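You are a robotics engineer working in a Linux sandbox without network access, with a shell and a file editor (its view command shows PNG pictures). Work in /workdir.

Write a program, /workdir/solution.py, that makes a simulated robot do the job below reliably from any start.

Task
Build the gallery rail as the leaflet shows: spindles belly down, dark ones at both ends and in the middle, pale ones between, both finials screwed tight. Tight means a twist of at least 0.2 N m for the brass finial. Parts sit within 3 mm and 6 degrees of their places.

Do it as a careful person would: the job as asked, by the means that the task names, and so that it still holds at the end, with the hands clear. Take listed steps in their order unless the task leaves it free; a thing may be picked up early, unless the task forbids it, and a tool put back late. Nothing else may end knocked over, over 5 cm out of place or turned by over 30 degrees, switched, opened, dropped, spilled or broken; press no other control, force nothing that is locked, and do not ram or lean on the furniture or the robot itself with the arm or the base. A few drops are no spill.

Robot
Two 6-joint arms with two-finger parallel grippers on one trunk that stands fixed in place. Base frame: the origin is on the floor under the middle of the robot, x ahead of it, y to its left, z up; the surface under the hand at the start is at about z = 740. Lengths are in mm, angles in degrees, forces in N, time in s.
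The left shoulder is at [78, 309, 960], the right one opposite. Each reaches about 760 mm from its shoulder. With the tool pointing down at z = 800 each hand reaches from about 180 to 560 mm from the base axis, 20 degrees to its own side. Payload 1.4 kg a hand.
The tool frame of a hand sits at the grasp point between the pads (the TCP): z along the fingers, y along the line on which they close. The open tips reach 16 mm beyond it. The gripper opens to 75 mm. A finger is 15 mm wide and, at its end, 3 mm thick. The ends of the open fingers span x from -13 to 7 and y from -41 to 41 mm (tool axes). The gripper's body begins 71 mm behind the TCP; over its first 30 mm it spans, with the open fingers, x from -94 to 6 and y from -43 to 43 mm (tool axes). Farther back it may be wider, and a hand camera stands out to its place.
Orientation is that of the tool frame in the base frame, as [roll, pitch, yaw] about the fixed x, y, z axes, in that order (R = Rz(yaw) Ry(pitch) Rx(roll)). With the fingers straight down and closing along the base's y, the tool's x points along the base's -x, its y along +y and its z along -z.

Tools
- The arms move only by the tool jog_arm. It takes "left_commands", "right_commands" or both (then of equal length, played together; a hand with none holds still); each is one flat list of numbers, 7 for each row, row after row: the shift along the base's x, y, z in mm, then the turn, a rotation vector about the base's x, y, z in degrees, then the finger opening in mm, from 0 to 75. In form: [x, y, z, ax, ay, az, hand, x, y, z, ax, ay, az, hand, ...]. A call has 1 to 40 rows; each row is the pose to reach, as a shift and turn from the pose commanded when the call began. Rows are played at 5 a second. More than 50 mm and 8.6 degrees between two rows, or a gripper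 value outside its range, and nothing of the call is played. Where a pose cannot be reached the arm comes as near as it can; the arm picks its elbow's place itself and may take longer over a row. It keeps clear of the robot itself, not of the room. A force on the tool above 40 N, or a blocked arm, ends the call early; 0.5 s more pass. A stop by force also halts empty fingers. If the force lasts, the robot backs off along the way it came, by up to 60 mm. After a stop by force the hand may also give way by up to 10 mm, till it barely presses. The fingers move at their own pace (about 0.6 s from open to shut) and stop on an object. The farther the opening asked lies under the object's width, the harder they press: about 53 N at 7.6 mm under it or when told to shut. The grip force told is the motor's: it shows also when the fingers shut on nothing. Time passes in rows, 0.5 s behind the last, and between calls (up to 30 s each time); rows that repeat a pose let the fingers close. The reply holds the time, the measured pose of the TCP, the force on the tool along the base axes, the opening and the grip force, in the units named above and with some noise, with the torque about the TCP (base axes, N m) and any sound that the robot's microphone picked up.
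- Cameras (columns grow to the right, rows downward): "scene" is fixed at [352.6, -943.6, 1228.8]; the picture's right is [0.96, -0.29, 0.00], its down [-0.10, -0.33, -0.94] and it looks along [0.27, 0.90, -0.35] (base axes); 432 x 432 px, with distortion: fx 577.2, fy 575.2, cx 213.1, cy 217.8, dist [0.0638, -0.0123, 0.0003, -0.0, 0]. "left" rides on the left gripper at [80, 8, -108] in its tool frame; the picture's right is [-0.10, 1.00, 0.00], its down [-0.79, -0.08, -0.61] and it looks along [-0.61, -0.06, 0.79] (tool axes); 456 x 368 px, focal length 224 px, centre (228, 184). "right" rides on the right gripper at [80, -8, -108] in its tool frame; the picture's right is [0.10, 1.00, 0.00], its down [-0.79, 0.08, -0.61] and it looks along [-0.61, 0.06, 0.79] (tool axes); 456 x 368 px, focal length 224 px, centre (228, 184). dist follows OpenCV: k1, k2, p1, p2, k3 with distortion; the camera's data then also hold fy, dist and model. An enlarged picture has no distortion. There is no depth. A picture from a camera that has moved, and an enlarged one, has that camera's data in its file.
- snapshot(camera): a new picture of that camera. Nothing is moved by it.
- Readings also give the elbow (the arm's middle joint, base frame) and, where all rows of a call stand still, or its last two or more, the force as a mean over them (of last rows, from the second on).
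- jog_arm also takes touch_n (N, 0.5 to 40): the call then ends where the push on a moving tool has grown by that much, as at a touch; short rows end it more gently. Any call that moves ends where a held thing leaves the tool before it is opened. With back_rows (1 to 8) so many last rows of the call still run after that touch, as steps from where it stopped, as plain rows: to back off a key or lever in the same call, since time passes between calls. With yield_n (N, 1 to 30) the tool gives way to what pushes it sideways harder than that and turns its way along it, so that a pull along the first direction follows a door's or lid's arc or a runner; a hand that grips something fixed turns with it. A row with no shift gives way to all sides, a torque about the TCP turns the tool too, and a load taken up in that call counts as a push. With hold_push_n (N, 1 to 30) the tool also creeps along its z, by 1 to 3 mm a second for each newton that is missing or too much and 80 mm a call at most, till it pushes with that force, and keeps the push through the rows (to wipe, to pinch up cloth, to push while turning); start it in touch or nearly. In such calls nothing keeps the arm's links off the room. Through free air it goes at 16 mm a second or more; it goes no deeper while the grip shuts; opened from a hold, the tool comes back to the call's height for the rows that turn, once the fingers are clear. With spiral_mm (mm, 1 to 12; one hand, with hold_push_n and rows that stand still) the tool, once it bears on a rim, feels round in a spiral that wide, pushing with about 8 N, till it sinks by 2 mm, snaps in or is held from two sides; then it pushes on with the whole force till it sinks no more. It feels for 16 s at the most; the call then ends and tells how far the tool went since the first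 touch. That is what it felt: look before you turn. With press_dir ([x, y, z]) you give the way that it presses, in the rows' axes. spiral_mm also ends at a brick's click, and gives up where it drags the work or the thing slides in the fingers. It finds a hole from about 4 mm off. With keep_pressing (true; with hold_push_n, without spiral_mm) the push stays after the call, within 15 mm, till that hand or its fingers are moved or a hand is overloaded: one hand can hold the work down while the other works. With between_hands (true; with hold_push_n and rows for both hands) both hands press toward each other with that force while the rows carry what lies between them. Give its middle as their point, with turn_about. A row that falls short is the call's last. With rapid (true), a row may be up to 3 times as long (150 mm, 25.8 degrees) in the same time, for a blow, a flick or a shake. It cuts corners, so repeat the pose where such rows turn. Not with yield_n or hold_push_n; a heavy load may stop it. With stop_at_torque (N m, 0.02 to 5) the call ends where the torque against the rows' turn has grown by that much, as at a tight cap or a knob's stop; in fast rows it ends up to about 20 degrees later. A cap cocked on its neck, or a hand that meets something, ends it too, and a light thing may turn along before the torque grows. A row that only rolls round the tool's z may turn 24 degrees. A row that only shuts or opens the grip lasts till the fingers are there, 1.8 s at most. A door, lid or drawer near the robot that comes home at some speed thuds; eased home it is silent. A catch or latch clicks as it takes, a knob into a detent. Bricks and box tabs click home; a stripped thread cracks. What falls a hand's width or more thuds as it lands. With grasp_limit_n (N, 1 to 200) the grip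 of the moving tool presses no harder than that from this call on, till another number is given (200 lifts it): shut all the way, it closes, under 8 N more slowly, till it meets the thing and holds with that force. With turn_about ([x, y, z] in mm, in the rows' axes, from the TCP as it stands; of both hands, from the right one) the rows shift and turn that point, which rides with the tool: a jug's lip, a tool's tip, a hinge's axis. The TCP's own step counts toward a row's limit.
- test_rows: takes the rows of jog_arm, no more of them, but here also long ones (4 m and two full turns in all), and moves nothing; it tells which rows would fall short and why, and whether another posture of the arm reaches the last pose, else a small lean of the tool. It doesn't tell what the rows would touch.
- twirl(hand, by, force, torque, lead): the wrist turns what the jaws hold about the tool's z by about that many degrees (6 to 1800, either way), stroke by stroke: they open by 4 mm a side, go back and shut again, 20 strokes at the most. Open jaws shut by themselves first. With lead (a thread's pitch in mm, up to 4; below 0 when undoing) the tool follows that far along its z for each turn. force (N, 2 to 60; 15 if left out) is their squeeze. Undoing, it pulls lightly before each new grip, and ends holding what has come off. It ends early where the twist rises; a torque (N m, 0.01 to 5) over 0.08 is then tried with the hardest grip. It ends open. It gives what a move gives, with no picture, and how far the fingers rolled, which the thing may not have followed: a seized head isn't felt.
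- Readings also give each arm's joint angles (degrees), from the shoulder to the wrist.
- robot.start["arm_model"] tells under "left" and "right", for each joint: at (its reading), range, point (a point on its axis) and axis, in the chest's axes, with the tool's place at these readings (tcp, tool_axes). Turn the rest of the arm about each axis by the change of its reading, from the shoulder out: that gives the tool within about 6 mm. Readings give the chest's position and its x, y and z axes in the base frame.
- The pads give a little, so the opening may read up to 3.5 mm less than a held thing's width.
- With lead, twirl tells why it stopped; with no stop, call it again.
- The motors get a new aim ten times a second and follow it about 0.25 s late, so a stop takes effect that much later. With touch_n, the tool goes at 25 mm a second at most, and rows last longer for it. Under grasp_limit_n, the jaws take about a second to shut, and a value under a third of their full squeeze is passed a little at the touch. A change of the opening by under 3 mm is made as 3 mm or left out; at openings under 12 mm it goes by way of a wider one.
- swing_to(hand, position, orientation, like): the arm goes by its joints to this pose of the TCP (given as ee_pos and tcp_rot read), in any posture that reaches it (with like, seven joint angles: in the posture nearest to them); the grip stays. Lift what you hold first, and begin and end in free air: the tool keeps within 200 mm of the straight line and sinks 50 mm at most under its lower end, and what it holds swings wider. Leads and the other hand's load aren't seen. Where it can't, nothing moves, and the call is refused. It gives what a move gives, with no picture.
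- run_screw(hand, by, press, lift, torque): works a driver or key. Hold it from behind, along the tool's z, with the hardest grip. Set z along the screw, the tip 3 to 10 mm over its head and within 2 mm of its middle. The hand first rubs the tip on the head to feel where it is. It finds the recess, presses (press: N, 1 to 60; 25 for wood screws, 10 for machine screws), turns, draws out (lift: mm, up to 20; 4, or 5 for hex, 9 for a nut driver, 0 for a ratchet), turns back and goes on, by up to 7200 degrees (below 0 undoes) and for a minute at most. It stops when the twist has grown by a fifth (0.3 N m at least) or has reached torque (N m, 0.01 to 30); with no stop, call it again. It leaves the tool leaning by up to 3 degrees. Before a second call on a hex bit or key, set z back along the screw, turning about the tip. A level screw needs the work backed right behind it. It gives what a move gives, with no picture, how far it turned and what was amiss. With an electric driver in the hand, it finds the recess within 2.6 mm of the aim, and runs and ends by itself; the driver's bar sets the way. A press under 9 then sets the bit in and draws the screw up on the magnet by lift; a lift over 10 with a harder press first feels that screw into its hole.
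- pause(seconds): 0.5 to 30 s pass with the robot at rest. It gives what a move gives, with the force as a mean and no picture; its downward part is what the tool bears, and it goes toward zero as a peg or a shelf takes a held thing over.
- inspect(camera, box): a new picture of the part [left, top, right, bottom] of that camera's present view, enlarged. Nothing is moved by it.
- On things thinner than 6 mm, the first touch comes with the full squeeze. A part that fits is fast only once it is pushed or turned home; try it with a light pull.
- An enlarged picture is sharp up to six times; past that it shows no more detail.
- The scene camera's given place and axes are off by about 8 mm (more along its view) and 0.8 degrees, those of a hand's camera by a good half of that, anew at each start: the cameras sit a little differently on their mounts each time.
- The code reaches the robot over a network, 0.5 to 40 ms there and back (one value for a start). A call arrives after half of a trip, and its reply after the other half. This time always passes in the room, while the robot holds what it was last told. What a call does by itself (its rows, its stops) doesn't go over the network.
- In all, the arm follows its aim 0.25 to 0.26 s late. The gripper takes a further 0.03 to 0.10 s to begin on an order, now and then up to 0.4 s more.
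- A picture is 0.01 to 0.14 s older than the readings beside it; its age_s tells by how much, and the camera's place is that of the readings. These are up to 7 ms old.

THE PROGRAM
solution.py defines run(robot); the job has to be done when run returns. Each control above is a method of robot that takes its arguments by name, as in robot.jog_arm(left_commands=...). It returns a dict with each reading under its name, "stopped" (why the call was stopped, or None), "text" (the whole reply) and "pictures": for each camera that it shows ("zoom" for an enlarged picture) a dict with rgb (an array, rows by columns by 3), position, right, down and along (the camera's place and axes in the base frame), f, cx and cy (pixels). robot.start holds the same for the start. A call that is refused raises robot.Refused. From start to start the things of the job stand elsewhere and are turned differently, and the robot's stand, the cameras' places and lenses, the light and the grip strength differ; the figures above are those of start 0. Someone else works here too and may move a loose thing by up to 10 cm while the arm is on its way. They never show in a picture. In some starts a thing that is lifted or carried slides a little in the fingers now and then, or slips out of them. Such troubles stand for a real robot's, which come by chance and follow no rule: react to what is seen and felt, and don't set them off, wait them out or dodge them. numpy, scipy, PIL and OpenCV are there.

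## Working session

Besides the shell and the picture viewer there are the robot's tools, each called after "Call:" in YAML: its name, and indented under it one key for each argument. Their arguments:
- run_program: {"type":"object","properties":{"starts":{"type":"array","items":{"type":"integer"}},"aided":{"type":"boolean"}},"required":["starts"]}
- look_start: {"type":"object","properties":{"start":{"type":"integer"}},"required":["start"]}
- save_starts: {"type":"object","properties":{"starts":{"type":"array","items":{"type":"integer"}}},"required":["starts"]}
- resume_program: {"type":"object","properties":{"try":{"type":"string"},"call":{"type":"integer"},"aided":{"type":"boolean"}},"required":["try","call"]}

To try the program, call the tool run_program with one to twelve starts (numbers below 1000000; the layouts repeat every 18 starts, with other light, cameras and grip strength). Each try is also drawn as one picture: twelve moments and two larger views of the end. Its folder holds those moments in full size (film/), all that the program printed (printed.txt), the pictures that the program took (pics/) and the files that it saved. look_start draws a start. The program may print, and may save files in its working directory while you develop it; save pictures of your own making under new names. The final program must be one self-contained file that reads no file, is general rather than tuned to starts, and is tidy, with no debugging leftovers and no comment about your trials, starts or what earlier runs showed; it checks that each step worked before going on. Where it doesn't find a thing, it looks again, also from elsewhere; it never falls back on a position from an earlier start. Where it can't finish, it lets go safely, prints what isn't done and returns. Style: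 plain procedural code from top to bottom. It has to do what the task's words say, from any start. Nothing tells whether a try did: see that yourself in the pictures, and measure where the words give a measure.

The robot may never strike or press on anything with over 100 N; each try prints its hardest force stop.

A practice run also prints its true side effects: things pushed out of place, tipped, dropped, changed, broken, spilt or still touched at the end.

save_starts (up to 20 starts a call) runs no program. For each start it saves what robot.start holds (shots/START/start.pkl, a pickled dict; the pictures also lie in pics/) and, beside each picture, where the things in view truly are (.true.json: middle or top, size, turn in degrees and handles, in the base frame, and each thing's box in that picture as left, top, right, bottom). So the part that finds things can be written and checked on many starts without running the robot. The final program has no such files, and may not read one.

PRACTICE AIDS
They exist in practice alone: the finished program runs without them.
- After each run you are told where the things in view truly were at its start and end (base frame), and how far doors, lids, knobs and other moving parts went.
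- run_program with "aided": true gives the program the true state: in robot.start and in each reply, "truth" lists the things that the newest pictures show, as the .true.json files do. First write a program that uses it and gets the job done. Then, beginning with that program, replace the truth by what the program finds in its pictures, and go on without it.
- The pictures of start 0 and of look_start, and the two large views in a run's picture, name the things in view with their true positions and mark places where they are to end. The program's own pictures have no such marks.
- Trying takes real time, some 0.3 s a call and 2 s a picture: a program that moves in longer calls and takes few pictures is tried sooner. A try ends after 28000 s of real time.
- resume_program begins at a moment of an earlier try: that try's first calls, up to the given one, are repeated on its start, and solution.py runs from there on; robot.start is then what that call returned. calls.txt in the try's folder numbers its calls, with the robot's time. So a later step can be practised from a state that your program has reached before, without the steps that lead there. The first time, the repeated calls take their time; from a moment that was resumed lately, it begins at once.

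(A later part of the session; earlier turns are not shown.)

```bash
cd /workdir && wc -l src/*.py && cat src/00_head.py src/10_geom.py src/30_motion.py
```

```text
    85 src/00_head.py
   140 src/10_geom.py
   241 src/20_edges.py
   178 src/30_motion.py
   292 src/40_calib.py
   287 src/50_find.py
   225 src/60_plan.py
   414 src/70_skills.py
    87 src/75_top.py
   100 src/80_screw.py
    93 src/90_main.py
  2142 total
"""Builds the gallery rail: posts, spindles, top rail and finials, in the leaflet's order.

The arms' readings are off by some degrees, so each arm is first calibrated on the holes of the
two rails. All parts are then found, gripped and set in by fitting their outlines to pictures
from the hand cameras. Lengths are in mm, angles in degrees; a pose is (position, rotation).
"""
import itertools

import cv2
import numpy as np
from scipy import ndimage
from scipy.spatial.transform import Rotation

# ---------------------------------------------------------------- the kit and the robot

TABLE = 740.0
RAIL_LENGTH = 470.0
PITCH = 430.0 / 9
ROD_AT = 215.0
SOCKETS = (np.arange(8) - 3.5) * PITCH
DARK, PALE = "red", "tan"
PATTERN = [DARK, PALE, PALE, DARK, DARK, PALE, PALE, DARK]
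BLOCK_SLOTS = (np.arange(4) - 1.5) * 44.0
TENON = 12.0
RAILS = ("bottom", "top")
# Length, width and height of the boards, and the places and radii of their holes.
BOARD = {"bottom": (RAIL_LENGTH, 50.0, 20.0), "top": (RAIL_LENGTH, 32.0, 14.0), "block": (180.0, 56.0, 22.0)}
HOLES = {"bottom": [(s, 4.3) for s in SOCKETS],
         "top": [(-ROD_AT, 3.5)] + [(s, 4.3) for s in SOCKETS] + [(ROD_AT, 3.5)],
         "block": []}
# Turned parts as (height, radius) from the lower end up.
PROFILE = {
    "spindle": [(0, 2.2), (2, 4), (12, 4), (12, 8), (20, 8), (23.5, 5.2), (33, 8.9), (36, 8.9), (56, 4.7), (61.3, 4.6),
                (63.5, 6.7), (64.7, 6.7), (67, 4.7), (70, 7), (82, 7), (82, 4), (92, 4), (94, 2.2)],
    "post": [(0, 12), (16, 12), (22, 9.5), (27, 12), (43, 12), (48, 9.5), (54, 12), (70, 12)],
    "finial": [(0, 8.5), (12.5, 8.5), (16.8, 12.5), (27, 12.5), (35, 2.5)],
    "rod": [(0, 2.9), (95, 2.9)]}
# A post with its rod standing out of it.
PROFILE["stem"] = PROFILE["post"] + [(70, 2.9), (95, 2.9)]

# At what height a part is gripped, and its radius there.
GRIP_AT = {"spindle": 77.0, "post": 56.0, "finial": 23.0, "rod": 62.0}
GRIP_RADIUS = {"spindle": 7.0, "post": 12.0, "finial": 13.0, "rod": 3.0, "top": 16.0}
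# The bottom rail is worked on at this distance, where a hand can stand upright over its rods.
WORK_X = 435.0
RAILS_APART = 95.0
# Kind, colour and number of all things, in the order in which they are looked for.
KIT = [("bottom", "red", 1), ("top", "red", 1), ("block", "tan", 2), ("spindle", DARK, 4), ("spindle", PALE, 4),
       ("post", "red", 2), ("finial", "brass", 2)]
# Where the parts belong: kind, colour, place along the bottom rail, height over the table, and how deep they go in.
SEATS = ([("post", "red", side * ROD_AT, 20.0, 95.0) for side in (1, -1)]
         + [("spindle", colour, place, 8.0, TENON) for colour, place in zip(PATTERN, SOCKETS)]
         + [("top", "red", 0.0, 90.0, 25.0)]
         + [("finial", "brass", side * ROD_AT, 110.0, 5.0) for side in (1, -1)])
# A finial that is set on its rod is this many turns from home.
FINIAL_TURNS = 6.0
# The twist that is aimed at, and the least that will do where the pads slide first, in N m.
TWIST, LEAST_TWIST = 0.32, 0.24
# The part of the table that is searched, in cells, and the share of an outline that proves a thing.
CELL = 3.0
PLAN = np.array(np.meshgrid(np.arange(170, 880, CELL), np.arange(-640, 640, CELL), indexing="ij"))
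GOOD_FIT = 0.45

HANDS = ("left", "right")
SIDE = {"left": 1, "right": -1}
OTHER = {"left": "right", "right": "left"}
JOINTS = [0, 1, 3, 4, 5, 6]
LINK_MASS = [1.47, 0.98, 0.47, 0.4, 0.7]
# Half the backlash of the first joint and of the wrist's middle joint.
BASE_PLAY, WRIST_PLAY = 0.07, 0.12
# A finger's outline as (tool z, thickness, reach toward the tool's -x).
FINGER = [(15.5, 2.9, 4), (6, 4.6, 11), (-12, 7.6, 20), (-30, 15, 36), (-48, 23, 62), (-62, 23, 94)]
# The gripper's body, the wrist and the camera, as boxes (low corner, high corner) in the tool's frame.
HAND_BOXES = np.array([[[-94, -62, -105], [8, 62, -62]], [[-94, -50, -215], [8, 50, -105]],
                       [[0, -24, -150], [100, 24, -92]]], float)
# Nothing on the table reaches up to this height.
CLEAR = 868.0
UP = np.array([0.0, 0.0, 1.0])
ZERO = np.zeros(3)


class Trouble(Exception):
    """A step that went wrong."""


# ---------------------------------------------------------------- geometry and kinematics

def turn(vector):
    return cv2.Rodrigues(np.radians(np.asarray(vector, float)))[0]


def turn_vector(rotation):
    return Rotation.from_matrix(rotation).as_rotvec(degrees=True)


def unit(v):
    return v / (np.linalg.norm(v, axis=-1, keepdims=True) + 1e-12)


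def yawed(angle):
    return turn([0, 0, angle])


def heading(v):
    return np.degrees(np.arctan2(v[1], v[0]))


def wrap(angle, period=360):
    return (angle + period / 2) % period - period / 2


def tool_rotation(yaw, pitch):
    """Fingers down, then leant forward by pitch, with 'forward' at the heading yaw."""
    return yawed(yaw) @ turn([0, -pitch, 0]) @ np.diag([-1.0, 1.0, -1.0])


def shortest_turn(a, b):
    """The rotation that takes the direction a to the direction b."""
    axis = np.cross(a, b)
    return turn(unit(axis) * np.degrees(np.arctan2(np.linalg.norm(axis), a @ b)))


def compose(a, b):
    return a[0] + a[1] @ b[0], a[1] @ b[1]


def placed(pose, points):
    return pose[0] + points @ pose[1].T


def inverse(a):
    return -a[1].T @ a[0], a[1].T


def shifted(pose, shift):
    return pose[0] + np.asarray(shift, float), pose[1]


def read_arm(start, hand):
    """The arm's model, its camera's mount and its still unknown errors."""
    model, picture = start["arm_model"][hand], start["pictures"][hand]
    chest = np.array(start["chest position"], float)
    tool = np.array(model["tcp"]) + chest, Rotation.from_matrix(np.array(model["tool_axes"]).T).as_matrix()
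    return {"at": np.array(model["at"])[JOINTS], "range": np.array(model["range"])[JOINTS], "tool": tool,
            "points": np.array(model["point"])[JOINTS] + chest, "axes": unit(np.array(model["axis"])[JOINTS]),
            "mount": compose(inverse(tool), picture_pose(picture)), "errors": ERROR_MEAN.copy(), "grey": np.zeros(2),
            "f": picture["f"], "centre": np.array([picture["cx"], picture["cy"]]), "size": np.array(np.shape(picture["rgb"])[1::-1])}


def picture_pose(picture):
    axes = np.array([picture["right"], picture["down"], picture["along"]], float).T
    return np.array(picture["position"], float), Rotation.from_matrix(axes).as_matrix()


def forward(arm, q):
    """The tool's pose and each joint's point and axis at the joint angles q."""
    shift, rotation, points, axes = ZERO, np.eye(3), [], []
    for point, axis, angle in zip(arm["points"], arm["axes"], q - arm["at"]):
        points.append(shift + rotation @ point)
        axes.append(rotation @ axis)
        step = turn(axis * angle)
        shift, rotation = shift + rotation @ (point - step @ point), rotation @ step
    return compose((shift, rotation), arm["tool"]), np.array(points), np.array(axes)


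def solve_joints(arm, pose, near=None):
    """The joint angles for a pose, sought near some angles first, and how far they fall short of it."""
    q = np.array(arm["at"] if near is None else near, float)
    for _ in range(40):
        (p, rotation), points, axes = forward(arm, q)
        miss = np.r_[pose[0] - p, 3 * turn_vector(pose[1] @ rotation.T)]
        jacobian = np.vstack([np.radians(np.cross(axes, p - points)).T, 3 * axes.T])
        step = np.linalg.solve(jacobian.T @ jacobian + 0.02 * np.eye(6), jacobian.T @ miss)
        new = np.clip(q + step * min(1, 25 / (np.abs(step).max() + 1e-9)), *arm["range"].T)
        if np.abs(new - q).max() < 0.002:
            break
        q = new
    found = q, np.linalg.norm(miss)
    if near is None or found[1] < 5:
        return found
    # The wrist may have to roll the long way round.
    return min(found, solve_joints(arm, pose), key=lambda option: option[1])


# An arm's errors: 6 joint offsets, 4 sags per N m, the base's shift and tilt, the camera's shift and turn.
ERROR_MEAN = np.r_[np.zeros(6), 0.06, 0.05, 0.35, 0.5, np.zeros(11)]
ERROR_SPREAD = np.r_[1, 1.2, 1.2, 3.5, 3, 3, 0.04, 0.06, 0.15, 0.4, 15, 6, 4, 0.3, 0.3, 4, 4, 4, 0.5, 0.5, 0.5]


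def gravity_torques(arm, q):
    (_, rotation), points, axes = forward(arm, q)
    centres = np.array([(points[1] + points[2]) / 2, (points[2] + points[3]) / 2, points[3], points[4],
                        points[5] + 50 * rotation[:, 2]])
    weights = np.outer(LINK_MASS, -0.00981 * UP)
    return np.array([np.cross(centres[i - 1:] - points[i], weights[i - 1:]).sum(0) @ axes[i] for i in range(1, 5)])


def joint_errors(arm, q):
    torques = gravity_torques(arm, q)
    return arm["errors"][:6] + np.r_[0, arm["errors"][6:10] * torques, 0] + np.eye(6)[4] * WRIST_PLAY * np.tanh(torques[3] / 0.03)


def base_error(arm):
    tilt = turn(np.r_[arm["errors"][13:15], 0])
    return arm["errors"][10:13] + arm["points"][0] - tilt @ arm["points"][0], tilt


def true_tool(arm, q):
    """Where the tool truly is when its motors read q."""
    return compose(base_error(arm), forward(arm, q + joint_errors(arm, q))[0])


def true_mount(arm):
    return compose(arm["mount"], (arm["errors"][15:18], turn(arm["errors"][18:21])))


def joints_for(arm, pose, q=None):
    """The motor angles that bring the tool truly to a pose, and their room to the joints' ends."""
    free = dict(arm, range=arm["range"] + [-8, 8])
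    q, miss = solve_joints(free, compose(inverse(base_error(arm)), pose), q)
    q = q - joint_errors(arm, q - joint_errors(arm, q))
    low, high = arm["range"].T + [[0, 0, 22, 0, 0, 0], [0, 0, 0, 0, 0, 0]]
    return q, min((q - low).min(), (high - q).min()) if miss < 0.3 else -10 - miss


# ---------------------------------------------------------------- moving and looking

def note(job, reply):
    """Keeps a reply's readings, and follows how far each arm lags in the backlash of its first joint."""
    before = {hand: read_joints(job, hand)[0] for hand in HANDS}
    job["reading"].update(reply)
    for hand in HANDS:
        job["lag"][hand] = np.clip(job["lag"][hand] + before[hand] - read_joints(job, hand)[0], -BASE_PLAY, BASE_PLAY)
    return reply


def read_pose(job, hand):
    return (np.array(job["reading"][hand + "_ee_pos"], float),
            Rotation.from_euler("xyz", job["reading"][hand + "_tcp_rot"], degrees=True).as_matrix())


def read_joints(job, hand, pose=None):
    rough = np.array(job["reading"][hand + "_joint angles"], float)[JOINTS]
    return solve_joints(job["arm"][hand], pose or read_pose(job, hand), rough)[0]


def link_joints(job, hand, pose=None):
    return read_joints(job, hand, pose) + np.eye(6)[0] * job["lag"][hand]


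def here(job, hand):
    """The tool's true pose."""
    return true_tool(job["arm"][hand], link_joints(job, hand))


def gap(job, hand):
    return job["reading"][hand + "_finger_gap"]


def play(job, paths, **options):
    """Plays equally long lists of motor poses, one for each moving hand. Tells why it was stopped."""
    for first in range(0, len(next(iter(paths.values()))), 40):
        rows = {}
        for hand, path in paths.items():
            p, rotation = job["command"][hand]
            rows[hand + "_commands"] = [float(x) for pose in path[first:first + 40] for x in
                                        (*(pose[0] - p), *turn_vector(pose[1] @ rotation.T), job["opening"][hand])]
        reply = note(job, job["robot"].jog_arm(**rows, **options))
        stopped = reply["stopped"] or ("out of reach" if "out of reach" in reply["text"] else None)
        for hand, path in paths.items():
            job["command"][hand] = read_pose(job, hand) if stopped else path[first:first + 40][-1]
        if stopped:
            return stopped
    return None


def motor_pose(job, hand, pose):
    arm = job["arm"][hand]
    return forward(arm, joints_for(arm, pose, read_joints(job, hand))[0])[0]


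def line(job, starts, ends, step):
    """Straight paths for the hands between motor poses; the tools turn as their joints would take them."""
    joints = {hand: [solve_joints(job["arm"][hand], pose, read_joints(job, hand))[0] for pose in (starts[hand], ends[hand])]
              for hand in ends}
    count = int(np.ceil(max(max(np.linalg.norm(ends[hand][0] - starts[hand][0]) / step for hand in ends), 1)))
    while True:
        paths = {}
        for hand, (a, b) in joints.items():
            whole = turn_vector(ends[hand][1] @ starts[hand][1].T)
            wide = np.linalg.norm(whole) > 60 or abs(b[5] - a[5]) > 90
            paths[hand] = [(starts[hand][0] + t * (ends[hand][0] - starts[hand][0]),
                            forward(job["arm"][hand], a + t * (b - a))[0][1] if wide else turn(whole * t) @ starts[hand][1])
                           for t in np.arange(1, count + 1) / count]
        turns = [np.linalg.norm(turn_vector(b[1] @ a[1].T))
                 for hand, path in paths.items() for a, b in zip([starts[hand]] + path, path)]
        if max(turns) < min(8, 2 + step / 4) or count > 150:
            return paths
        count += 1 + count // 8


def raised(job, hand, path):
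    """A path of motor poses with those raised at which the hand or its load would hang too low."""
    arm, q, rows = job["arm"][hand], read_joints(job, hand), []
    for pose in path:
        q = solve_joints(arm, pose, q)[0]
        tool = true_tool(arm, q)
        rows.append(shifted(pose, above(tool, job["load"].get(hand))[0] - tool[0]))
    return rows


def move(job, poses, step=35, hold=0, high=False, **options):
    """Takes the tools in straight lines to true poses, by some mm a row. Tells why it was stopped."""
    paths = line(job, job["command"], {hand: motor_pose(job, hand, pose) for hand, pose in poses.items()}, step)
    if high:
        paths = {hand: raised(job, hand, path[:-1]) + path[-1:] for hand, path in paths.items()}
    return play(job, {hand: path + path[-1:] * hold for hand, path in paths.items()}, **options)


def travel(job, poses, step=35, high=False):
    """A move through free air, with time to settle; what is left of the way after a stop or a lost aim is made up."""
    for _ in range(3):
        stopped = move(job, poses, step, 1 + int(step / 8), high)
        check_loads(job)
        if stopped and "force" in stopped:
            raise Trouble("the arm met something on its way")
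        astray = [hand for hand in poses if np.linalg.norm(read_pose(job, hand)[0] - job["command"][hand][0]) > 16
                  or np.linalg.norm(turn_vector(read_pose(job, hand)[1] @ job["command"][hand][1].T)) > 3.5]
        if not stopped and not astray:
            return
        for hand in astray:
            job["command"][hand] = read_pose(job, hand)


def check_loads(job):
    for hand, (kind, _) in list(job["load"].items()):
        if gap(job, hand) < GRIP_RADIUS[kind] / 2:
            del job["load"][hand]
            job["carried"] = job["carried"] if job["load"] else None
            raise Trouble(f"a {kind} slipped out of the {hand} hand")


def fly(job, poses):
    """Takes the tools up, and over all things to poses."""
    tops = {hand: above(here(job, hand), job["load"].get(hand)) for hand in poses}
    if any(top[0][2] > here(job, hand)[0][2] + 6 for hand, top in tops.items()):
        travel(job, tops, 20)
    travel(job, poses, high=True)


def set_fingers(job, openings, **options):
    job["opening"].update(openings)
    return play(job, {hand: [job["command"][hand]] * 2 for hand in openings}, **options)


def park_pose(hand):
    return np.array([270.0, SIDE[hand] * 440, 1000]), tool_rotation(SIDE[hand] * 15, 0)


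def park(job, hands):
    away = [hand for hand in hands if np.linalg.norm(here(job, hand)[0] - park_pose(hand)[0]) > 25]
    if away:
        fly(job, {hand: park_pose(hand) for hand in away})


def place_view(job, view):
    """Sets a view's true camera and tool poses and its colour cast, as they are known now."""
    arm = job["arm"][view["hand"]]
    view["grey"] = arm["grey"]
    view["tool"] = true_tool(arm, view["q"])
    view["camera"] = compose(view["tool"], true_mount(arm))
    return view


def look(job, hand, box=None):
    """A view from a hand's camera, of the whole picture or of a box in it."""
    if box is None:
        picture = job["robot"].snapshot(camera=hand)["pictures"][hand]
    else:
        picture = job["robot"].inspect(camera=hand, box=[int(round(x)) for x in box])["pictures"]["zoom"]
    tool = compose(picture_pose(picture), inverse(job["arm"][hand]["mount"]))
    return place_view(job, {"hand": hand, "rgb": np.asarray(picture["rgb"]), "f": picture["f"], "gap": gap(job, hand),
                            "centre": np.array([picture["cx"], picture["cy"]]) - 0.5, "q": link_joints(job, hand, tool)})


def look_at(job, hand, points, margin):
    """An enlarged view that holds the points with some mm round them."""
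    arm = job["arm"][hand]
    size = arm["size"]
    pixels, depth = project(dict(arm, camera=compose(here(job, hand), true_mount(arm))), np.atleast_2d(points))
    room = (margin * arm["f"] / np.maximum(depth, 40))[:, None]
    low, high = np.clip((pixels - room).min(0), 0, size), np.clip((pixels + room).max(0), 0, size)
    span = size * np.clip(((high - low) / size).max(), 1 / 6, 1)
    low = np.clip((low + high - span) / 2, 0, size - span)
    return look(job, hand, [*low, *(low + span)])


def look_wide(job, hand):
    """The two quarters of the picture that the gripper leaves free, each enlarged."""
    width, height = job["arm"][hand]["size"]
    return [look(job, hand, [left, 0, left + width / 2, height / 2]) for left in (0, width / 2)]
```

```bash
cd /workdir && cat src/60_plan.py
```

```text
# ---------------------------------------------------------------- choosing a grip

def cloud(parts):
    """Balls (x, y, z, radius) that stand for the parts, given as (kind, pose)."""
    balls = [np.zeros((0, 4))]
    for kind, pose in parts:
        if kind in BOARD:
            length, width, _ = BOARD[kind]
            along, across = np.meshgrid(np.linspace(-0.5, 0.5, int(length / 6)) * length, np.linspace(-0.5, 0.5, 5) * width)
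            balls.append(np.c_[on_board(kind, pose, along.ravel(), across.ravel()), np.zeros(along.size)])
        else:
            heights = np.arange(0.4 * radius_of(kind), length_of(kind) - 2, 3)
            balls.append(np.c_[along_axis(pose, heights), np.interp(heights, *np.transpose(PROFILE[kind]))])
    return np.vstack(balls)


def hand_corners(tool):
    boxes = [list(itertools.product(*box.T)) for box in HAND_BOXES]
    return tool[0] + np.vstack(boxes) @ tool[1].T


def finger_points(tool, opening):
    return tool[0] + np.vstack([finger_corners(opening, side) for side in (-1, 1)]) @ tool[1].T


def clearance(tool, opening, balls):
    """How far the hand keeps from the balls, and its body from the table."""
    local = (balls[:, :3] - tool[0]) @ tool[1]
    x, y, z = local.T
    heights, thick, reach = np.array(FINGER[::-1]).T
    half = np.interp(z, heights, thick) / 2
    beyond = [np.c_[np.maximum(x - 7, -np.interp(z, heights, reach) - x), np.abs(np.abs(y) - opening / 2 - half) - half,
                    np.maximum(z - 16, heights[0] - z)]]
    beyond += [np.maximum(low - local, local - high) for low, high in HAND_BOXES]
    nearest = (np.linalg.norm(np.maximum(beyond, 0), axis=2) - balls[:, 3]).min(initial=50)
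    return min(nearest, hand_corners(tool)[:, 2].min() - TABLE)


def above(tool, load=None):
    """The pose raised till the hand and its load, given as (kind, pose in the tool), are over all things."""
    points = [hand_corners(tool), finger_points(tool, 40)]
    if load:
        points.append(convex_pieces(load[0], compose(tool, load[1])).reshape(-1, 3))
    return shifted(tool, max(0, CLEAR - np.vstack(points)[:, 2].min()) * UP)


def pitch_of(tool):
    return np.degrees(np.arctan2(-tool[1][2, 0], -tool[1][2, 2]))


def approach(tool, load=None):
    """Where the way down to a grip begins; a hand that leans far forward comes in at a slant."""
    top = above(tool, load)
    back = 3.5 * max(0, pitch_of(tool) - 45) * min(1, (top[0][2] - tool[0][2]) / 100)
    return shifted(top, -back * np.cross(tool[1][:, 1], UP))


def pose_cost(job, hand, tool, top, opening, balls):
    """How awkward a tool pose is, with the way down to it from top; infinite if it can't be had."""
    arm = job["arm"][hand]
    if np.linalg.norm((tool[0] - 130 * tool[1][:, 2] - arm["points"][0])[:2]) > 660:
        return np.inf
    if tool[1][2, 2] > -0.2 or hand_corners(tool)[:, 2].min() < TABLE + 1.5:
        return np.inf
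    slanted = np.linalg.norm((top[0] - tool[0])[:2]) > 3
    free = min(clearance(shifted(tool, t * (top[0] - tool[0])), opening, balls) for t in np.arange(0, 0.9 if slanted else 0.1, 0.2))
    if free < 1.5:
        return np.inf
    q, room = joints_for(arm, tool)
    if room > 2:
        room = min(room, joints_for(arm, top, q)[1])
    if room <= 2:
        return np.inf
    # A nearly straight elbow makes the arm wander.
    tight = max(0, 12 - free) ** 2 + max(0, 12 - room) ** 2 + max(0, 72 - q[2]) ** 2 / 6
    return tight / 8 + abs(pitch_of(tool) - 15) / 10 + abs(q[5]) / 45 + abs(q[4] - 90) / 30


def opening_for(kind):
    return 2 * GRIP_RADIUS[kind] + 14


def gripping(point, rotation):
    """The tool's pose at a point, raised till the fingers clear the table."""
    return shifted((point, rotation), max(0, TABLE + 3 - finger_points((point, rotation), 0)[:, 2].min()) * UP)


def grips(kind, pose):
    """The tool poses that grip a turned part squarely, each with the part's pose in the tool."""
    axis = pose[1][:, 2]
    if upright(pose):
        rotations = [tool_rotation(yaw, pitch) for yaw in range(-120, 121, 15) for pitch in (0, 15, 25, 35, 43, 50, 57, 63, 67)]
    else:
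        rotations = [tool_rotation(heading(way * axis), pitch) for way in (1, -1) for pitch in range(-45, 56, 5)]
    for rotation in rotations:
        tool, across = gripping(along_axis(pose, GRIP_AT[kind]), rotation), unit(np.cross(rotation[:, 1], axis))
        yield tool, compose(inverse(tool), (pose[0], np.c_[across, np.cross(axis, across), axis]))


def spins(point):
    """The poses of a turned part that stands at a point."""
    return [(np.array(point, float), yawed(yaw)) for yaw in range(-180, 180, 15)]


def best_goal(job, hand, load, goals, balls, start):
    """The least awkward of some poses for a hand's load, and how awkward it is."""
    ends = [compose(goal, inverse(load[1])) for goal in goals]
    costs = [pose_cost(job, hand, end, above(end, load), opening_for(load[0]), balls) + np.linalg.norm(end[0] - start) / 300
             for end in ends]
    return goals[int(np.argmin(costs))], min(costs)


def best_grip(job, thing, goals, pose=None):
    """The least awkward way to take a part, from its own pose or another, to one of some poses, or None."""
    kind = thing["kind"]
    balls, plans = cloud(solids(job, thing)), []
    for hand in HANDS:
        ends = {}
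        for tool, held in grips(kind, pose or thing["pose"]):
            key = tuple(np.round(np.r_[held[0], 20 * held[1][:, 2]]))
            if key in ends and ends[key][1] == np.inf:
                continue
            cost = pose_cost(job, hand, tool, approach(tool, (kind, held)), opening_for(kind), balls)
            if cost < np.inf and key not in ends:
                ends[key] = best_goal(job, hand, (kind, held), goals, balls, tool[0])
            if cost < np.inf and ends[key][1] < np.inf:
                plans.append({"cost": cost + ends[key][1], "at goal": ends[key][1], "goal": ends[key][0],
                              "hand": hand, "tool": tool, "held": held, "opening": opening_for(kind)})
    return min(plans, key=lambda plan: plan["cost"], default=None)


def free_spots(job, thing, reserved=()):
    """The best open places for setting a part down: one for each hand, and one that both reach."""
    balls, spots = cloud(solids(job, thing) + list(reserved)), []
    for hands in (["left"], ["right"], HANDS):
        places = np.array(list(itertools.product(range(235, 440, 15), range(-520, 521, 20), [TABLE])))
        free = np.linalg.norm(places[:, None, :2] - balls[:, :2], axis=2).min(1)
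        reach = np.max([np.linalg.norm((places - job["arm"][hand]["points"][0])[:, :2], axis=1) for hand in hands], axis=0)
        spots.append(places[np.argmin(np.maximum(0, 110 - free) + 0.4 * np.abs(reach - 310))])
    return spots


def step_aside(job, thing, goals=None, reserved=()):
    """A plan that stands a part on an open place, or else lays it there, so that it can go on to one of the goals; or None."""
    kind, spots = thing["kind"], free_spots(job, thing, reserved)
    on_end = [spins(spot) for spot in spots if kind != "spindle"]
    on_side = [[lying(kind, spot, angle)] for spot in spots for angle in range(0, 360, 30)]
    for rests in (on_end, on_side):
        plans = []
        for plan in filter(None, (best_grip(job, thing, poses) for poses in rests)):
            onward = best_grip(job, thing, goals[::2], plan["goal"]) if goals else {"cost": abs(plan["goal"][0][1] - thing["pose"][0][1]) / 100}
            if onward:
                plans.append((plan["cost"] + 2 * onward["cost"], plan))
        if plans:
            return min(plans, key=lambda option: option[0])[1]
    return None


def askew_grip(job, thing, reserved):
    """A plan that fetches a lying part to an open place with the jaws at an angle to it, or None."""
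    kind, pose = thing["kind"], thing["pose"]
    balls, options, opening = cloud(solids(job, thing)), [], opening_for(kind) + 16
    for hand, askew, pitch in itertools.product(HANDS, range(-180, 180, 15), range(0, 56, 5)):
        slant = abs(wrap(askew, 180))
        if slant <= 45 or length_of(kind) < opening:
            tool = gripping(middle_of(thing), tool_rotation(heading(pose[1][:, 2]) + askew, pitch))
            options.append((pose_cost(job, hand, tool, approach(tool), opening, balls) + min(slant, 95 - slant) / 3, hand, tool))
    cost, hand, tool = min(options, key=lambda option: option[0])
    held = compose(inverse(tool), pose)
    rests = [(np.r_[spot[:2], pose[0][2]], yawed(angle) @ pose[1])
             for spot in free_spots(job, thing, reserved) for angle in range(0, 360, 15)]
    goal, more = best_goal(job, hand, (kind, held), rests, balls, tool[0])
    return {"cost": cost + more, "goal": goal, "hand": hand, "tool": tool, "held": held, "opening": opening} if cost + more < np.inf else None


def rail_path(job):
    """Poses for drawing the bottom rail near, between the blocks. It shoves the top rail before it and then backs off."""
    pose, paths = job["bottom"]["pose"], []
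    blocks = cloud([(kind, place) for kind, place in solids(job) if kind == "block"])[:, :3]
    start = np.r_[pose[0][:2], heading(pose[1][:, 0])]
    nearest = WORK_X - RAILS_APART + (BOARD["bottom"][1] + BOARD["top"][1]) / 2
    for y in range(-150, 151, 10):
        path = [board_pose(place) for place in (*np.linspace(start, [nearest, y, 90], 7)[1:], [WORK_X, y, 90])]
        free = min(distance_to("bottom", step, blocks).min(initial=100) for step in path)
        paths.append((10 * max(0, 35 - free) + abs(y), path))
    return min(paths, key=lambda option: option[0])[1]


def handle_grip(job, hand, handle, path):
    """The best tool pose for gripping a rod or its post, and for following the bottom rail along a path."""
    kind, rail = handle["kind"], job["bottom"]["pose"]
    fixed = cloud(solids(job, job["top"], job["bottom"], *(thing for thing in job["things"] if thing["on"] is job["bottom"])))
    options = []
    for tool, _ in grips(kind, handle["pose"]):
        cost = pose_cost(job, hand, tool, approach(tool), opening_for(kind), cloud(solids(job, handle)))
        for pose in (compose(step, compose(inverse(rail), tool)) for step in path if cost < np.inf):
            cost += pose_cost(job, hand, pose, pose, opening_for(kind), fixed) / 3
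        options.append((cost, tool))
    cost, tool = min(options, key=lambda option: option[0])
    if cost == np.inf:
        raise Trouble("the bottom rail can't be drawn near")
    return tool


def watch_pose(job, hand, point, working):
    """A pose from which a hand's camera sees a point from the side, while the other tool is at a working pose."""
    arm, other = job["arm"][hand], job["arm"][OTHER[hand]]
    joints = forward(other, joints_for(other, working)[0])[1]
    busy = np.vstack([hand_corners(working), working[0], np.linspace(joints[2], joints[4], 6)])
    facing = unit((point - compose(working, other["mount"])[0]) * [1, 1, 0])
    sights, options = point + np.outer([1, 12, 30, 50], UP), []
    for way, distance, slope in itertools.product((25, 40, 55, 70, 85, 100), (280, 340, 420), (0.55, 0.8)):
        rotation = tool_rotation(-SIDE[hand] * way, 65 - np.degrees(np.arctan(slope)))
        forth = yawed(-SIDE[hand] * way)[:, 0]
        eye = point + distance * (slope * UP - forth)
        tool = eye - rotation @ arm["mount"][0], rotation
        apart = np.linalg.norm(np.vstack([hand_corners(tool), tool[0]])[:, None] - busy, axis=2).min()
        if apart > 110 and above(tool)[0][2] < tool[0][2] + 1 and joints_for(arm, tool)[1] > 5:
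            hidden = sum(hidden_by(kind, pose, sights, eye).sum() for kind, pose in solids(job) if kind != "rod")
            options.append((hidden + 4 * (forth @ facing) ** 2 + abs(way - 60) / 40 + distance / 300 + slope + 100 / apart, tool))
    if not options:
        raise Trouble(f"the {hand} hand has no place to watch from")
    return min(options, key=lambda option: option[0])[1]
```

```bash
cd /workdir && cat src/70_skills.py
```

```text
# ---------------------------------------------------------------- taking and setting down

def sag(job, hand):
    """How far the tool is above its command; this grows when it bears on something."""
    return read_pose(job, hand)[0][2] - job["command"][hand][0][2]


def misses_of(job, aims):
    """How far the tools are from their aims, each given as (a point in the tool, the place where it belongs)."""
    misses = {hand: placed(here(job, hand), point) - place for hand, (point, place) in aims.items()}
    if len(aims) == len(job["load"]) == 2:
        # Hands that hold one rail can't work off different misses along it.
        along = unit(aims["left"][1] - aims["right"][1])
        excess = along * ((misses["left"] - misses["right"]) @ along) / 2
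        misses = {hand: misses[hand] - SIDE[hand] * excess for hand in HANDS}
    return misses


def steer(job, misses, rises):
    """One step that works off some of the tools' sideways misses."""
    play(job, {hand: [shifted(job["command"][hand], np.r_[np.clip(-0.7 * miss[:2], -2.5, 2.5), rises[hand]])]
               for hand, miss in misses.items()})
    check_loads(job)


def wiggle(job, hands, radius):
    circles = [radius * yawed(angle)[:, 0] for angle in range(0, 720, 60)] + [ZERO]
    play(job, {hand: [shifted(job["command"][hand], shift) for shift in circles] for hand in hands})


def creep(job, aims, end, tolerance, slack=0):
    """Lowers the tools step by step, steering them over their aims, till they are end mm above them.

    The joints stick and lag, so each step goes by the readings. What comes to rest more than slack mm early
    has caught on an edge, and is wiggled. Tells whether the tools got there.
    """
    radii = [1.5, 2, 2.5, 3, 4]
    for _ in range(60):
        misses = misses_of(job, aims)
        if any(np.linalg.norm(miss[:2]) > 30 for miss in misses.values()):
            raise Trouble("a hand didn't get where it was sent")
        aligned = all(np.linalg.norm(miss[:2]) < tolerance or miss[2] < -2 for miss in misses.values())
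        resting = {hand: sag(job, hand) > 9 for hand in aims}
        short = [hand for hand, miss in misses.items() if miss[2] > end + slack * resting[hand]]
        if aligned and not short:
            return True
        if any(resting[hand] for hand in short):
            if not radii:
                return False
            wiggle(job, aims, radii.pop(0))
            misses = misses_of(job, aims)
        heights = {hand: miss[2] - max(end, 0) for hand, miss in misses.items()}
        steer(job, misses, {hand: -np.clip(0.6 * height - 1.2, 1.2, 7) * (hand in short and (aligned or height > 4) and sag(job, hand) < 11)
                            for hand, height in heights.items()})
    return False


def ease_up(job, hands, height):
    """Raises the tools straight up, step by step."""
    aims = {hand: (ZERO, here(job, hand)[0]) for hand in hands}
    for _ in range(int(height / 2) + 6):
        misses = misses_of(job, aims)
        if all(miss[2] > height for miss in misses.values()):
            return
        steer(job, misses, dict.fromkeys(hands, 4))


def nudge(job, shifts, step=3):
    """Shifts the hands' commands, whatever the tools then do."""
    return play(job, line(job, job["command"], {hand: shifted(job["command"][hand], shift) for hand, shift in shifts.items()}, step))


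def ends_of(kind, pose):
    return along_axis(pose, np.array([0, length_of(kind)]))


def look_again(job, hand, thing, search):
    """Fits a loose part anew from close by."""
    kind = thing["kind"]
    view = look_at(job, hand, ends_of(kind, thing["pose"]), radius_of(kind) + search + 6)
    pose, fit = fit_resting([view], kind, thing["colour"], thing["pose"], solids(job, thing), search, 2 * search)
    if fit < GOOD_FIT:
        thing.update(seen=False, seat=None)
        raise Trouble(f"a {kind} isn't where it was")
    if thing["on"] and not thing["seat"]:
        set_pose(job, thing["on"], shifted(thing["on"]["pose"], pose[0] - thing["pose"][0]))
    thing["pose"] = pose


def make_way(job, hand, point):
    """Parks the other hand if it is near where a hand has to go."""
    if SIDE[hand] * (point[1] - here(job, OTHER[hand])[0][1]) < 300:
        park(job, [OTHER[hand]])


def first_sight(job, hand, thing, tool):
    """The highest pose on the way down to a grip from which the hand's camera sees the whole part."""
    arm, top = job["arm"][hand], approach(tool)
    for share in np.linspace(1, 0.3, 8):
        pose = shifted(tool, share * (top[0] - tool[0]))
        if project(dict(arm, camera=compose(pose, true_mount(arm))), ends_of(thing["kind"], thing["pose"]))[0][:, 1].min() > 25:
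            break
    return pose


def take(job, thing, plan):
    """Grips a part as planned, and lifts it clear."""
    kind, hand, tool = thing["kind"], plan["hand"], plan["tool"]
    on_part = compose(inverse(thing["pose"]), tool)
    job["opening"][hand] = plan["opening"]
    make_way(job, hand, tool[0])
    fly(job, {hand: approach(tool)})
    travel(job, {hand: first_sight(job, hand, thing, tool)}, 15)
    look_again(job, hand, thing, 9)
    travel(job, {hand: shifted(compose(thing["pose"], on_part), 10 * UP)}, 15)
    look_again(job, hand, thing, 3)
    tool = compose(thing["pose"], on_part)
    creep(job, {hand: (ZERO, tool[0])}, 2, 1.2)
    set_fingers(job, {hand: 0})
    if not 2 * GRIP_RADIUS[kind] - 7 < gap(job, hand) < plan["opening"] - 11:
        set_fingers(job, {hand: plan["opening"]})
        raise Trouble(f"the {hand} hand missed a {kind}")
    # The jaws have centred the part between them.
    offset = compose(inverse(here(job, hand)), tool)
    job["load"][hand] = kind, compose((offset[0] * [1, 0, 1], offset[1]), plan["held"])
    job["carried"] = thing
    thing.update(seen=False, on=None)
    ease_up(job, [hand], TENON if kind == "spindle" else 3)
    travel(job, {hand: approach(tool, job["load"][hand])}, 15)


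def relax(job, hands):
    """Takes the strain out of the arms, so that they don't jump when the fingers open."""
    play(job, {hand: [read_pose(job, hand)] for hand in hands})


def let_go(job, openings):
    """Opens the fingers and takes them up clear."""
    job.update(load={}, carried=None)
    relax(job, openings)
    set_fingers(job, openings)
    travel(job, {hand: approach(here(job, hand)) for hand in openings}, 12)


def fit_load(job, hand, views):
    """Fits the held part, which may have slid along its length or swung between the pads."""
    kind, held = job["load"][hand]
    tool = views[0]["tool"]
    pose, closing = compose(tool, held), tool[1][:, 1]
    axis, across = pose[1][:, 2], np.cross(pose[1][:, 2], closing)
    for search in (4, 14):
        freedoms = [slide(axis, search, search), slide(closing, 2, 1), slide(across, 3, 3),
                    swivel(closing, tool[0], search, 1.5 * search - 4), swivel(across, tool[0], 1)]
        fitted, share, _ = fit_outline(views, kind, pose, freedoms)
        if share > 0.5:
            job["load"][hand] = kind, compose(inverse(tool), fitted)
            return
    raise Trouble(f"the {kind} in the {hand} hand can't be made out")


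def set_down(job, hand, goal):
    """Sets the carried part on the table."""
    kind, held = job["load"][hand]
    make_way(job, hand, goal[0])
    fly(job, {hand: above(compose(goal, inverse(held)), (kind, held))})
    travel(job, {hand: compose(shifted(goal, 15 * UP), inverse(held))}, 15)
    creep(job, {hand: (held[0], goal[0])}, 1.5, 5, 15)
    nudge(job, {hand: -4 * UP})
    job["carried"].update(pose=(np.r_[placed(here(job, hand), held[0])[:2], goal[0][2]], goal[1]), seen=True)
    let_go(job, {hand: gap(job, hand) + 16})


def set_aside(job, thing, plan, reserved=()):
    """Moves a part to an open place as planned; with no plan, it tries a grip that is askew."""
    askew = None if plan or upright(thing["pose"]) else askew_grip(job, thing, reserved)
    if not plan and not askew:
        thing["seen"] = False
        raise Trouble(f"a {thing['kind']} can't be gripped where it is")
    plan = plan or askew
    take(job, thing, plan)
    set_down(job, plan["hand"], plan["goal"])
    if askew:
        thing["seen"] = False
        raise Trouble(f"a {thing['kind']} may have turned in the jaws")


def put_away(job):
    """Puts the carried part on an open place: on its end if it can stand, else as flat as the grip allows."""
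    (hand, load), = job["load"].items()
    kind, balls, spots = load[0], cloud(solids(job)), free_spots(job, job["carried"])
    for tilt in (0, 90, 70, 50, 30, 10)[kind == "spindle":]:
        lift = radius_of(kind) * np.sin(np.radians(tilt)) * UP
        goals = [(spot + lift, yawed(angle) @ turn([0, way * tilt, 0])) for spot in spots for angle in range(0, 360, 20) for way in (1, -1)]
        goal, cost = best_goal(job, hand, load, goals, balls, here(job, hand)[0])
        if cost < np.inf:
            return set_down(job, hand, goal)
    raise Trouble(f"there is no place to put a {kind} down")


def bring(job, thing, goals):
    """Gets a part in hand with a grip that suits one of the goals, setting it down in between as needed. Gives hand and goal."""
    if thing is job["carried"]:
        (hand, load), = job["load"].items()
        goal, cost = best_goal(job, hand, load, goals, cloud(solids(job)), here(job, hand)[0])
        if cost < np.inf:
            return hand, goal
        put_away(job)
    for regrips in range(3):
        plan = best_grip(job, thing, goals)
        aside = None if plan and (regrips or plan["at goal"] < 9) else step_aside(job, thing, goals)
        if plan and not aside:
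            take(job, thing, plan)
            return plan["hand"], plan["goal"]
        set_aside(job, thing, aside)
    raise Trouble(f"no grip on a {thing['kind']} suits its seat")


# ---------------------------------------------------------------- drawing the rails near

def look_round(job, lean):
    """Looks over the table with both hands and finds all loose things anew."""
    views = []
    for hand in HANDS:
        make_way(job, hand, ZERO)
        job["opening"][hand] = 0
        for spot in ROUND:
            fly(job, {hand: lookout(hand, np.add(spot, [0, 0, 0, lean, 0]))})
            views += look_wide(job, hand)
            for view in views[-2:] if hand in job["load"] else ():
                kind, held = job["load"][hand]
                view["free"] = free_mask(view) * (1 - silhouette(view, [(kind, compose(view["tool"], held))], 4))
    survey(job, views)


def look_at_rail(job, hand, rail, search):
    """Fits a rail anew from close by. Its holes repeat, so the end of one that lies bare has to be where the wood ends."""
    kind = rail["kind"]
    near = on_board(kind, rail["pose"], SIDE[hand] * 180)
    view = look_at(job, hand, on_board(kind, rail["pose"], SIDE[hand] * np.array([100, 245])), 40)
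    freedoms = [slide(way, search, search) for way in np.eye(3)[:2]] + [swivel(UP, near, 0.5)]
    pose, share, found = fit_outline([view], kind, rail["pose"], freedoms, in_the_way([view], near[None], solids(job, rail), 90))
    (within, beyond), shown = colour_at([view], "red", on_board(kind, pose, SIDE[hand] * np.array([[228], [262]]), [-8, 0, 8]))
    off_end = (shown[0].all() and within.mean() < 0.3) or (kind == "top" and beyond.mean() > 0.7)
    if share < GOOD_FIT or found < 30 or (off_end and not rail["seat"]):
        raise Trouble(f"the {kind} rail isn't where it was")
    return pose


def locate_rail(job, rail, search):
    """Fits a rail anew, each hand looking at its own end. Gives its pose as each hand sees it."""
    poses = {hand: look_at_rail(job, hand, rail, search) for hand in HANDS}
    left, right = (on_board(rail["kind"], poses[hand], SIDE[hand] * 180) for hand in HANDS)
    set_pose(job, rail, board_pose(np.r_[(left + right)[:2] / 2, heading(left - right)]))
    return poses


def draw_near(job):
    """Clears the way and draws both rails toward the robot, holding the bottom one by its rods."""
    bottom, top = job["bottom"], job["top"]
    path = rail_path(job)
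    shoved = board_pose([WORK_X - RAILS_APART, top["pose"][0][1], 90])
    swept = [("bottom", pose) for pose in [bottom["pose"]] + path]
    swept += [("top", (place, pose[1])) for pose in (top["pose"], shoved) for place in np.linspace(top["pose"][0], shoved[0], 6)]
    for thing in job["things"]:
        loose = thing["kind"] in PROFILE and thing["seen"] and not thing["on"]
        if loose and min(distance_to(*place, ends_of(thing["kind"], thing["pose"])).min() for place in swept) < 30:
            set_aside(job, thing, step_aside(job, thing, reserved=swept), swept)
    handles = {hand: at_end(job, "post", SIDE[hand]) or at_end(job, "rod", SIDE[hand]) for hand in HANDS}
    tools = {hand: handle_grip(job, hand, handles[hand], path) for hand in HANDS}
    openings = {hand: opening_for(handles[hand]["kind"]) + 6 for hand in HANDS}
    job["opening"].update(openings)
    fly(job, {hand: approach(tools[hand]) for hand in HANDS})
    on_rail = {hand: compose(inverse(bottom["pose"]), tools[hand]) for hand in HANDS}
    tools = {hand: compose(pose, on_rail[hand]) for hand, pose in locate_rail(job, bottom, 7).items()}
    travel(job, {hand: shifted(tools[hand], 10 * UP) for hand in HANDS}, 15)
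    creep(job, {hand: (ZERO, tools[hand][0]) for hand in HANDS}, 3, 1.5)
    set_fingers(job, dict.fromkeys(HANDS, 0))
    if any(gap(job, hand) < 2 for hand in HANDS):
        raise Trouble("the bottom rail's rods were missed")
    on_rail = {hand: compose(inverse(bottom["pose"]), here(job, hand)) for hand in HANDS}
    for pose in path:
        travel(job, {hand: compose(pose, on_rail[hand]) for hand in HANDS}, 10)
    set_pose(job, bottom, path[-1])
    set_pose(job, top, shoved if top["pose"][0][0] > shoved[0][0] else top["pose"])
    let_go(job, openings)
    locate_rail(job, bottom, 10)


# ---------------------------------------------------------------- setting parts in

def across_view(view, point, search):
    """The two freedoms of shifting that a view can tell at a point."""
    ray = unit(point - view["camera"][0])
    sideways = unit(np.cross(ray, UP))
    return [slide(sideways, 4, search), slide(np.cross(sideways, ray), 0.5, search)]


def shift_gallery(job, point, shift):
    """Notes that one point of the gallery has shifted, taking it that the far end has kept still."""
    middle, axes = job["bottom"]["pose"]
    along, across = (point - middle) @ axes[:, 0], shift @ axes[:, 1]
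    swing = across * along / (along ** 2 + ROD_AT ** 2)
    set_pose(job, job["bottom"], (middle + shift - swing * along * axes[:, 1], yawed(np.degrees(swing)) @ axes))


def sight(job, hand, seat):
    """Looks with both hands at the held part and at the rail or rod that takes it. Gives the point where it enters."""
    kind, held = job["load"][hand]
    host = {"post": at_end(job, "rod", seat[2]), "spindle": job["bottom"], "finial": job["top"]}[kind]
    part, pose = (kind, compose(here(job, hand), held)), host["pose"]
    mouth = expected = seat_pose(job, seat)[0] + seat[4] * UP
    points = np.vstack([ends_of(*part), mouth - 10 * UP])
    views = [look_at(job, hand, points, 30), look_at(job, OTHER[hand], points, 20)]
    for view in views:
        others = in_the_way([view], mouth[None], solids(job, host), 130) + [part]
        turning, fits = [swivel(UP, mouth, 0.2)] * (host["kind"] in BOARD), []
        for search in (7, 16):
            fits.append(fit_outline([view], host["kind"], pose, across_view(view, mouth, search) + turning, others))
            if fits[-1][1] > 0.7:
                break
        fitted, share, found = max(fits, key=lambda fit: fit[2])
        if share < 0.35 or found < 15:
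            raise Trouble(f"the place for a {kind} can't be made out")
        shift = compose(fitted, compose(inverse(pose), standing(mouth)))[0] - mouth
        if view is views[0]:
            pose, mouth = fitted, mouth + shift
        else:
            view.update(camera=shifted(view["camera"], -shift), tool=shifted(view["tool"], -shift),
                        beside=[(views[0]["tool"], views[0]["gap"])])
            del view["free"]
    fit_load(job, hand, views)
    if np.linalg.norm((mouth - expected)[:2]) > 2.5:
        shift_gallery(job, expected, (mouth - expected) * [1, 1, 0])
    if kind == "finial":
        # The rod has some play in the top rail's hole.
        rod = standing(mouth - length_of("rod") * UP)
        others = [("top", pose), ("post", rod), (kind, compose(views[0]["tool"], job["load"][hand][1]))]
        rod, share, found = fit_outline(views, "rod", rod, [slide(way, 1, 1.5) for way in np.eye(3)[:2]], others)
        if share > 0.4 and found > 10:
            return along_axis(rod, length_of("rod"))
    return mouth


def straighten(job, hand):
    """Turns the held part upright about its foot, if it leans."""
    tool = here(job, hand)
    foot, axes = compose(tool, job["load"][hand][1])
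    if np.linalg.norm(axes[:2, 2]) > np.radians(1.5):
        rotation, (p, commanded) = shortest_turn(axes[:, 2], UP), job["command"][hand]
        end = p + (rotation - np.eye(3)) @ (tool[0] - foot), rotation @ commanded
        play(job, line(job, job["command"], {hand: end}, 3))


def set_in(job, hand, goal, seat):
    """Brings the held part over its socket or rod, steers it in and presses it home, looking before each step."""
    kind, depth = seat[0], seat[4]
    hover = compose(shifted(goal, (depth + 20) * UP), inverse(job["load"][hand][1]))
    fly(job, {hand: above(hover, job["load"][hand]), OTHER[hand]: watch_pose(job, OTHER[hand], goal[0] + depth * UP, hover)})
    travel(job, {hand: hover}, 15)
    for step in itertools.count():
        mouth = sight(job, hand, seat)
        foot = job["load"][hand][1][0]
        height = placed(here(job, hand), foot)[2] - mouth[2]
        # The wrist gives about as much as a finial sinks, so only a look tells that it is on its thread.
        if kind == "finial" and height < -depth / 2:
            break
        if step > (13 if height > 1.8 else 16):
            raise Trouble(f"a {kind} doesn't go in")
        if height > 1.8:
            straighten(job, hand)
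        if height > 10:
            creep(job, {hand: (foot, mouth)}, 5, 1)
        elif height > 1.8:
            aim = mouth + 0.8 * (step > 3) * yawed(70 * step)[:, 0]
            home = (creep(job, {hand: (foot, aim)}, -min(5, depth / 2), 0.6)
                    and creep(job, {hand: (foot, mouth - depth * UP)}, 1.5, 5, min(4, depth / 3)))
            if kind != "finial":
                if home:
                    break
                ease_up(job, [hand], mouth[2] + 4 - placed(here(job, hand), foot)[2])
        else:
            ease_up(job, [hand], 4 - height)
    nudge(job, {hand: -(5 + max(0, placed(here(job, hand), foot)[2] - goal[0][2] - 2)) * UP})
    wiggle(job, [hand], 1.5)


def next_part(job, kind):
    """The loose part to build in next, and its seat: from the left, and spindles from the ends inward."""
    seats = open_seats(job, kind)
    parts = [thing for thing in job["things"] if thing["kind"] == kind and not thing["seat"] and (thing["seen"] or thing is job["carried"])]
    if not parts:
        raise Trouble(f"a {kind} is missing")
    middle = job["bottom"]["pose"][0][1]
    thing = min(parts, key=lambda part: (part is not job["carried"], part["pose"][0][1] < middle,
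                                         part["pose"][0][0] if kind == "spindle" else -part["pose"][0][1]))
    side = -1 if thing["pose"][0][1] < middle and (kind == "spindle" or len(parts) == 1) else 1
    return thing, max((seat for seat in seats if seat[1] == thing["colour"]), key=lambda seat: side * seat[2])


def fit_part(job, kind):
    """Builds in one post, spindle or finial, and looks whether it stands in its seat."""
    thing, seat = next_part(job, kind)
    hand, goal = bring(job, thing, spins(seat_pose(job, seat)[0]))
    set_in(job, hand, goal, seat)
    goal = seat_pose(job, seat)
    thing.update(pose=goal, seen=True, turns=0.0)
    let_go(job, {hand: opening_for(kind)})
    views = [look_at(job, looking, ends_of(kind, goal), 25) for looking in HANDS]
    thing["seen"] = max(fit_resting([view], kind, thing["colour"], goal, solids(job, thing), 3)[1] for view in views) > GOOD_FIT
    if not thing["seen"]:
        raise Trouble(f"a {kind} doesn't stand in its seat")
    thing.update(on=job["bottom"], seat=seat)
```

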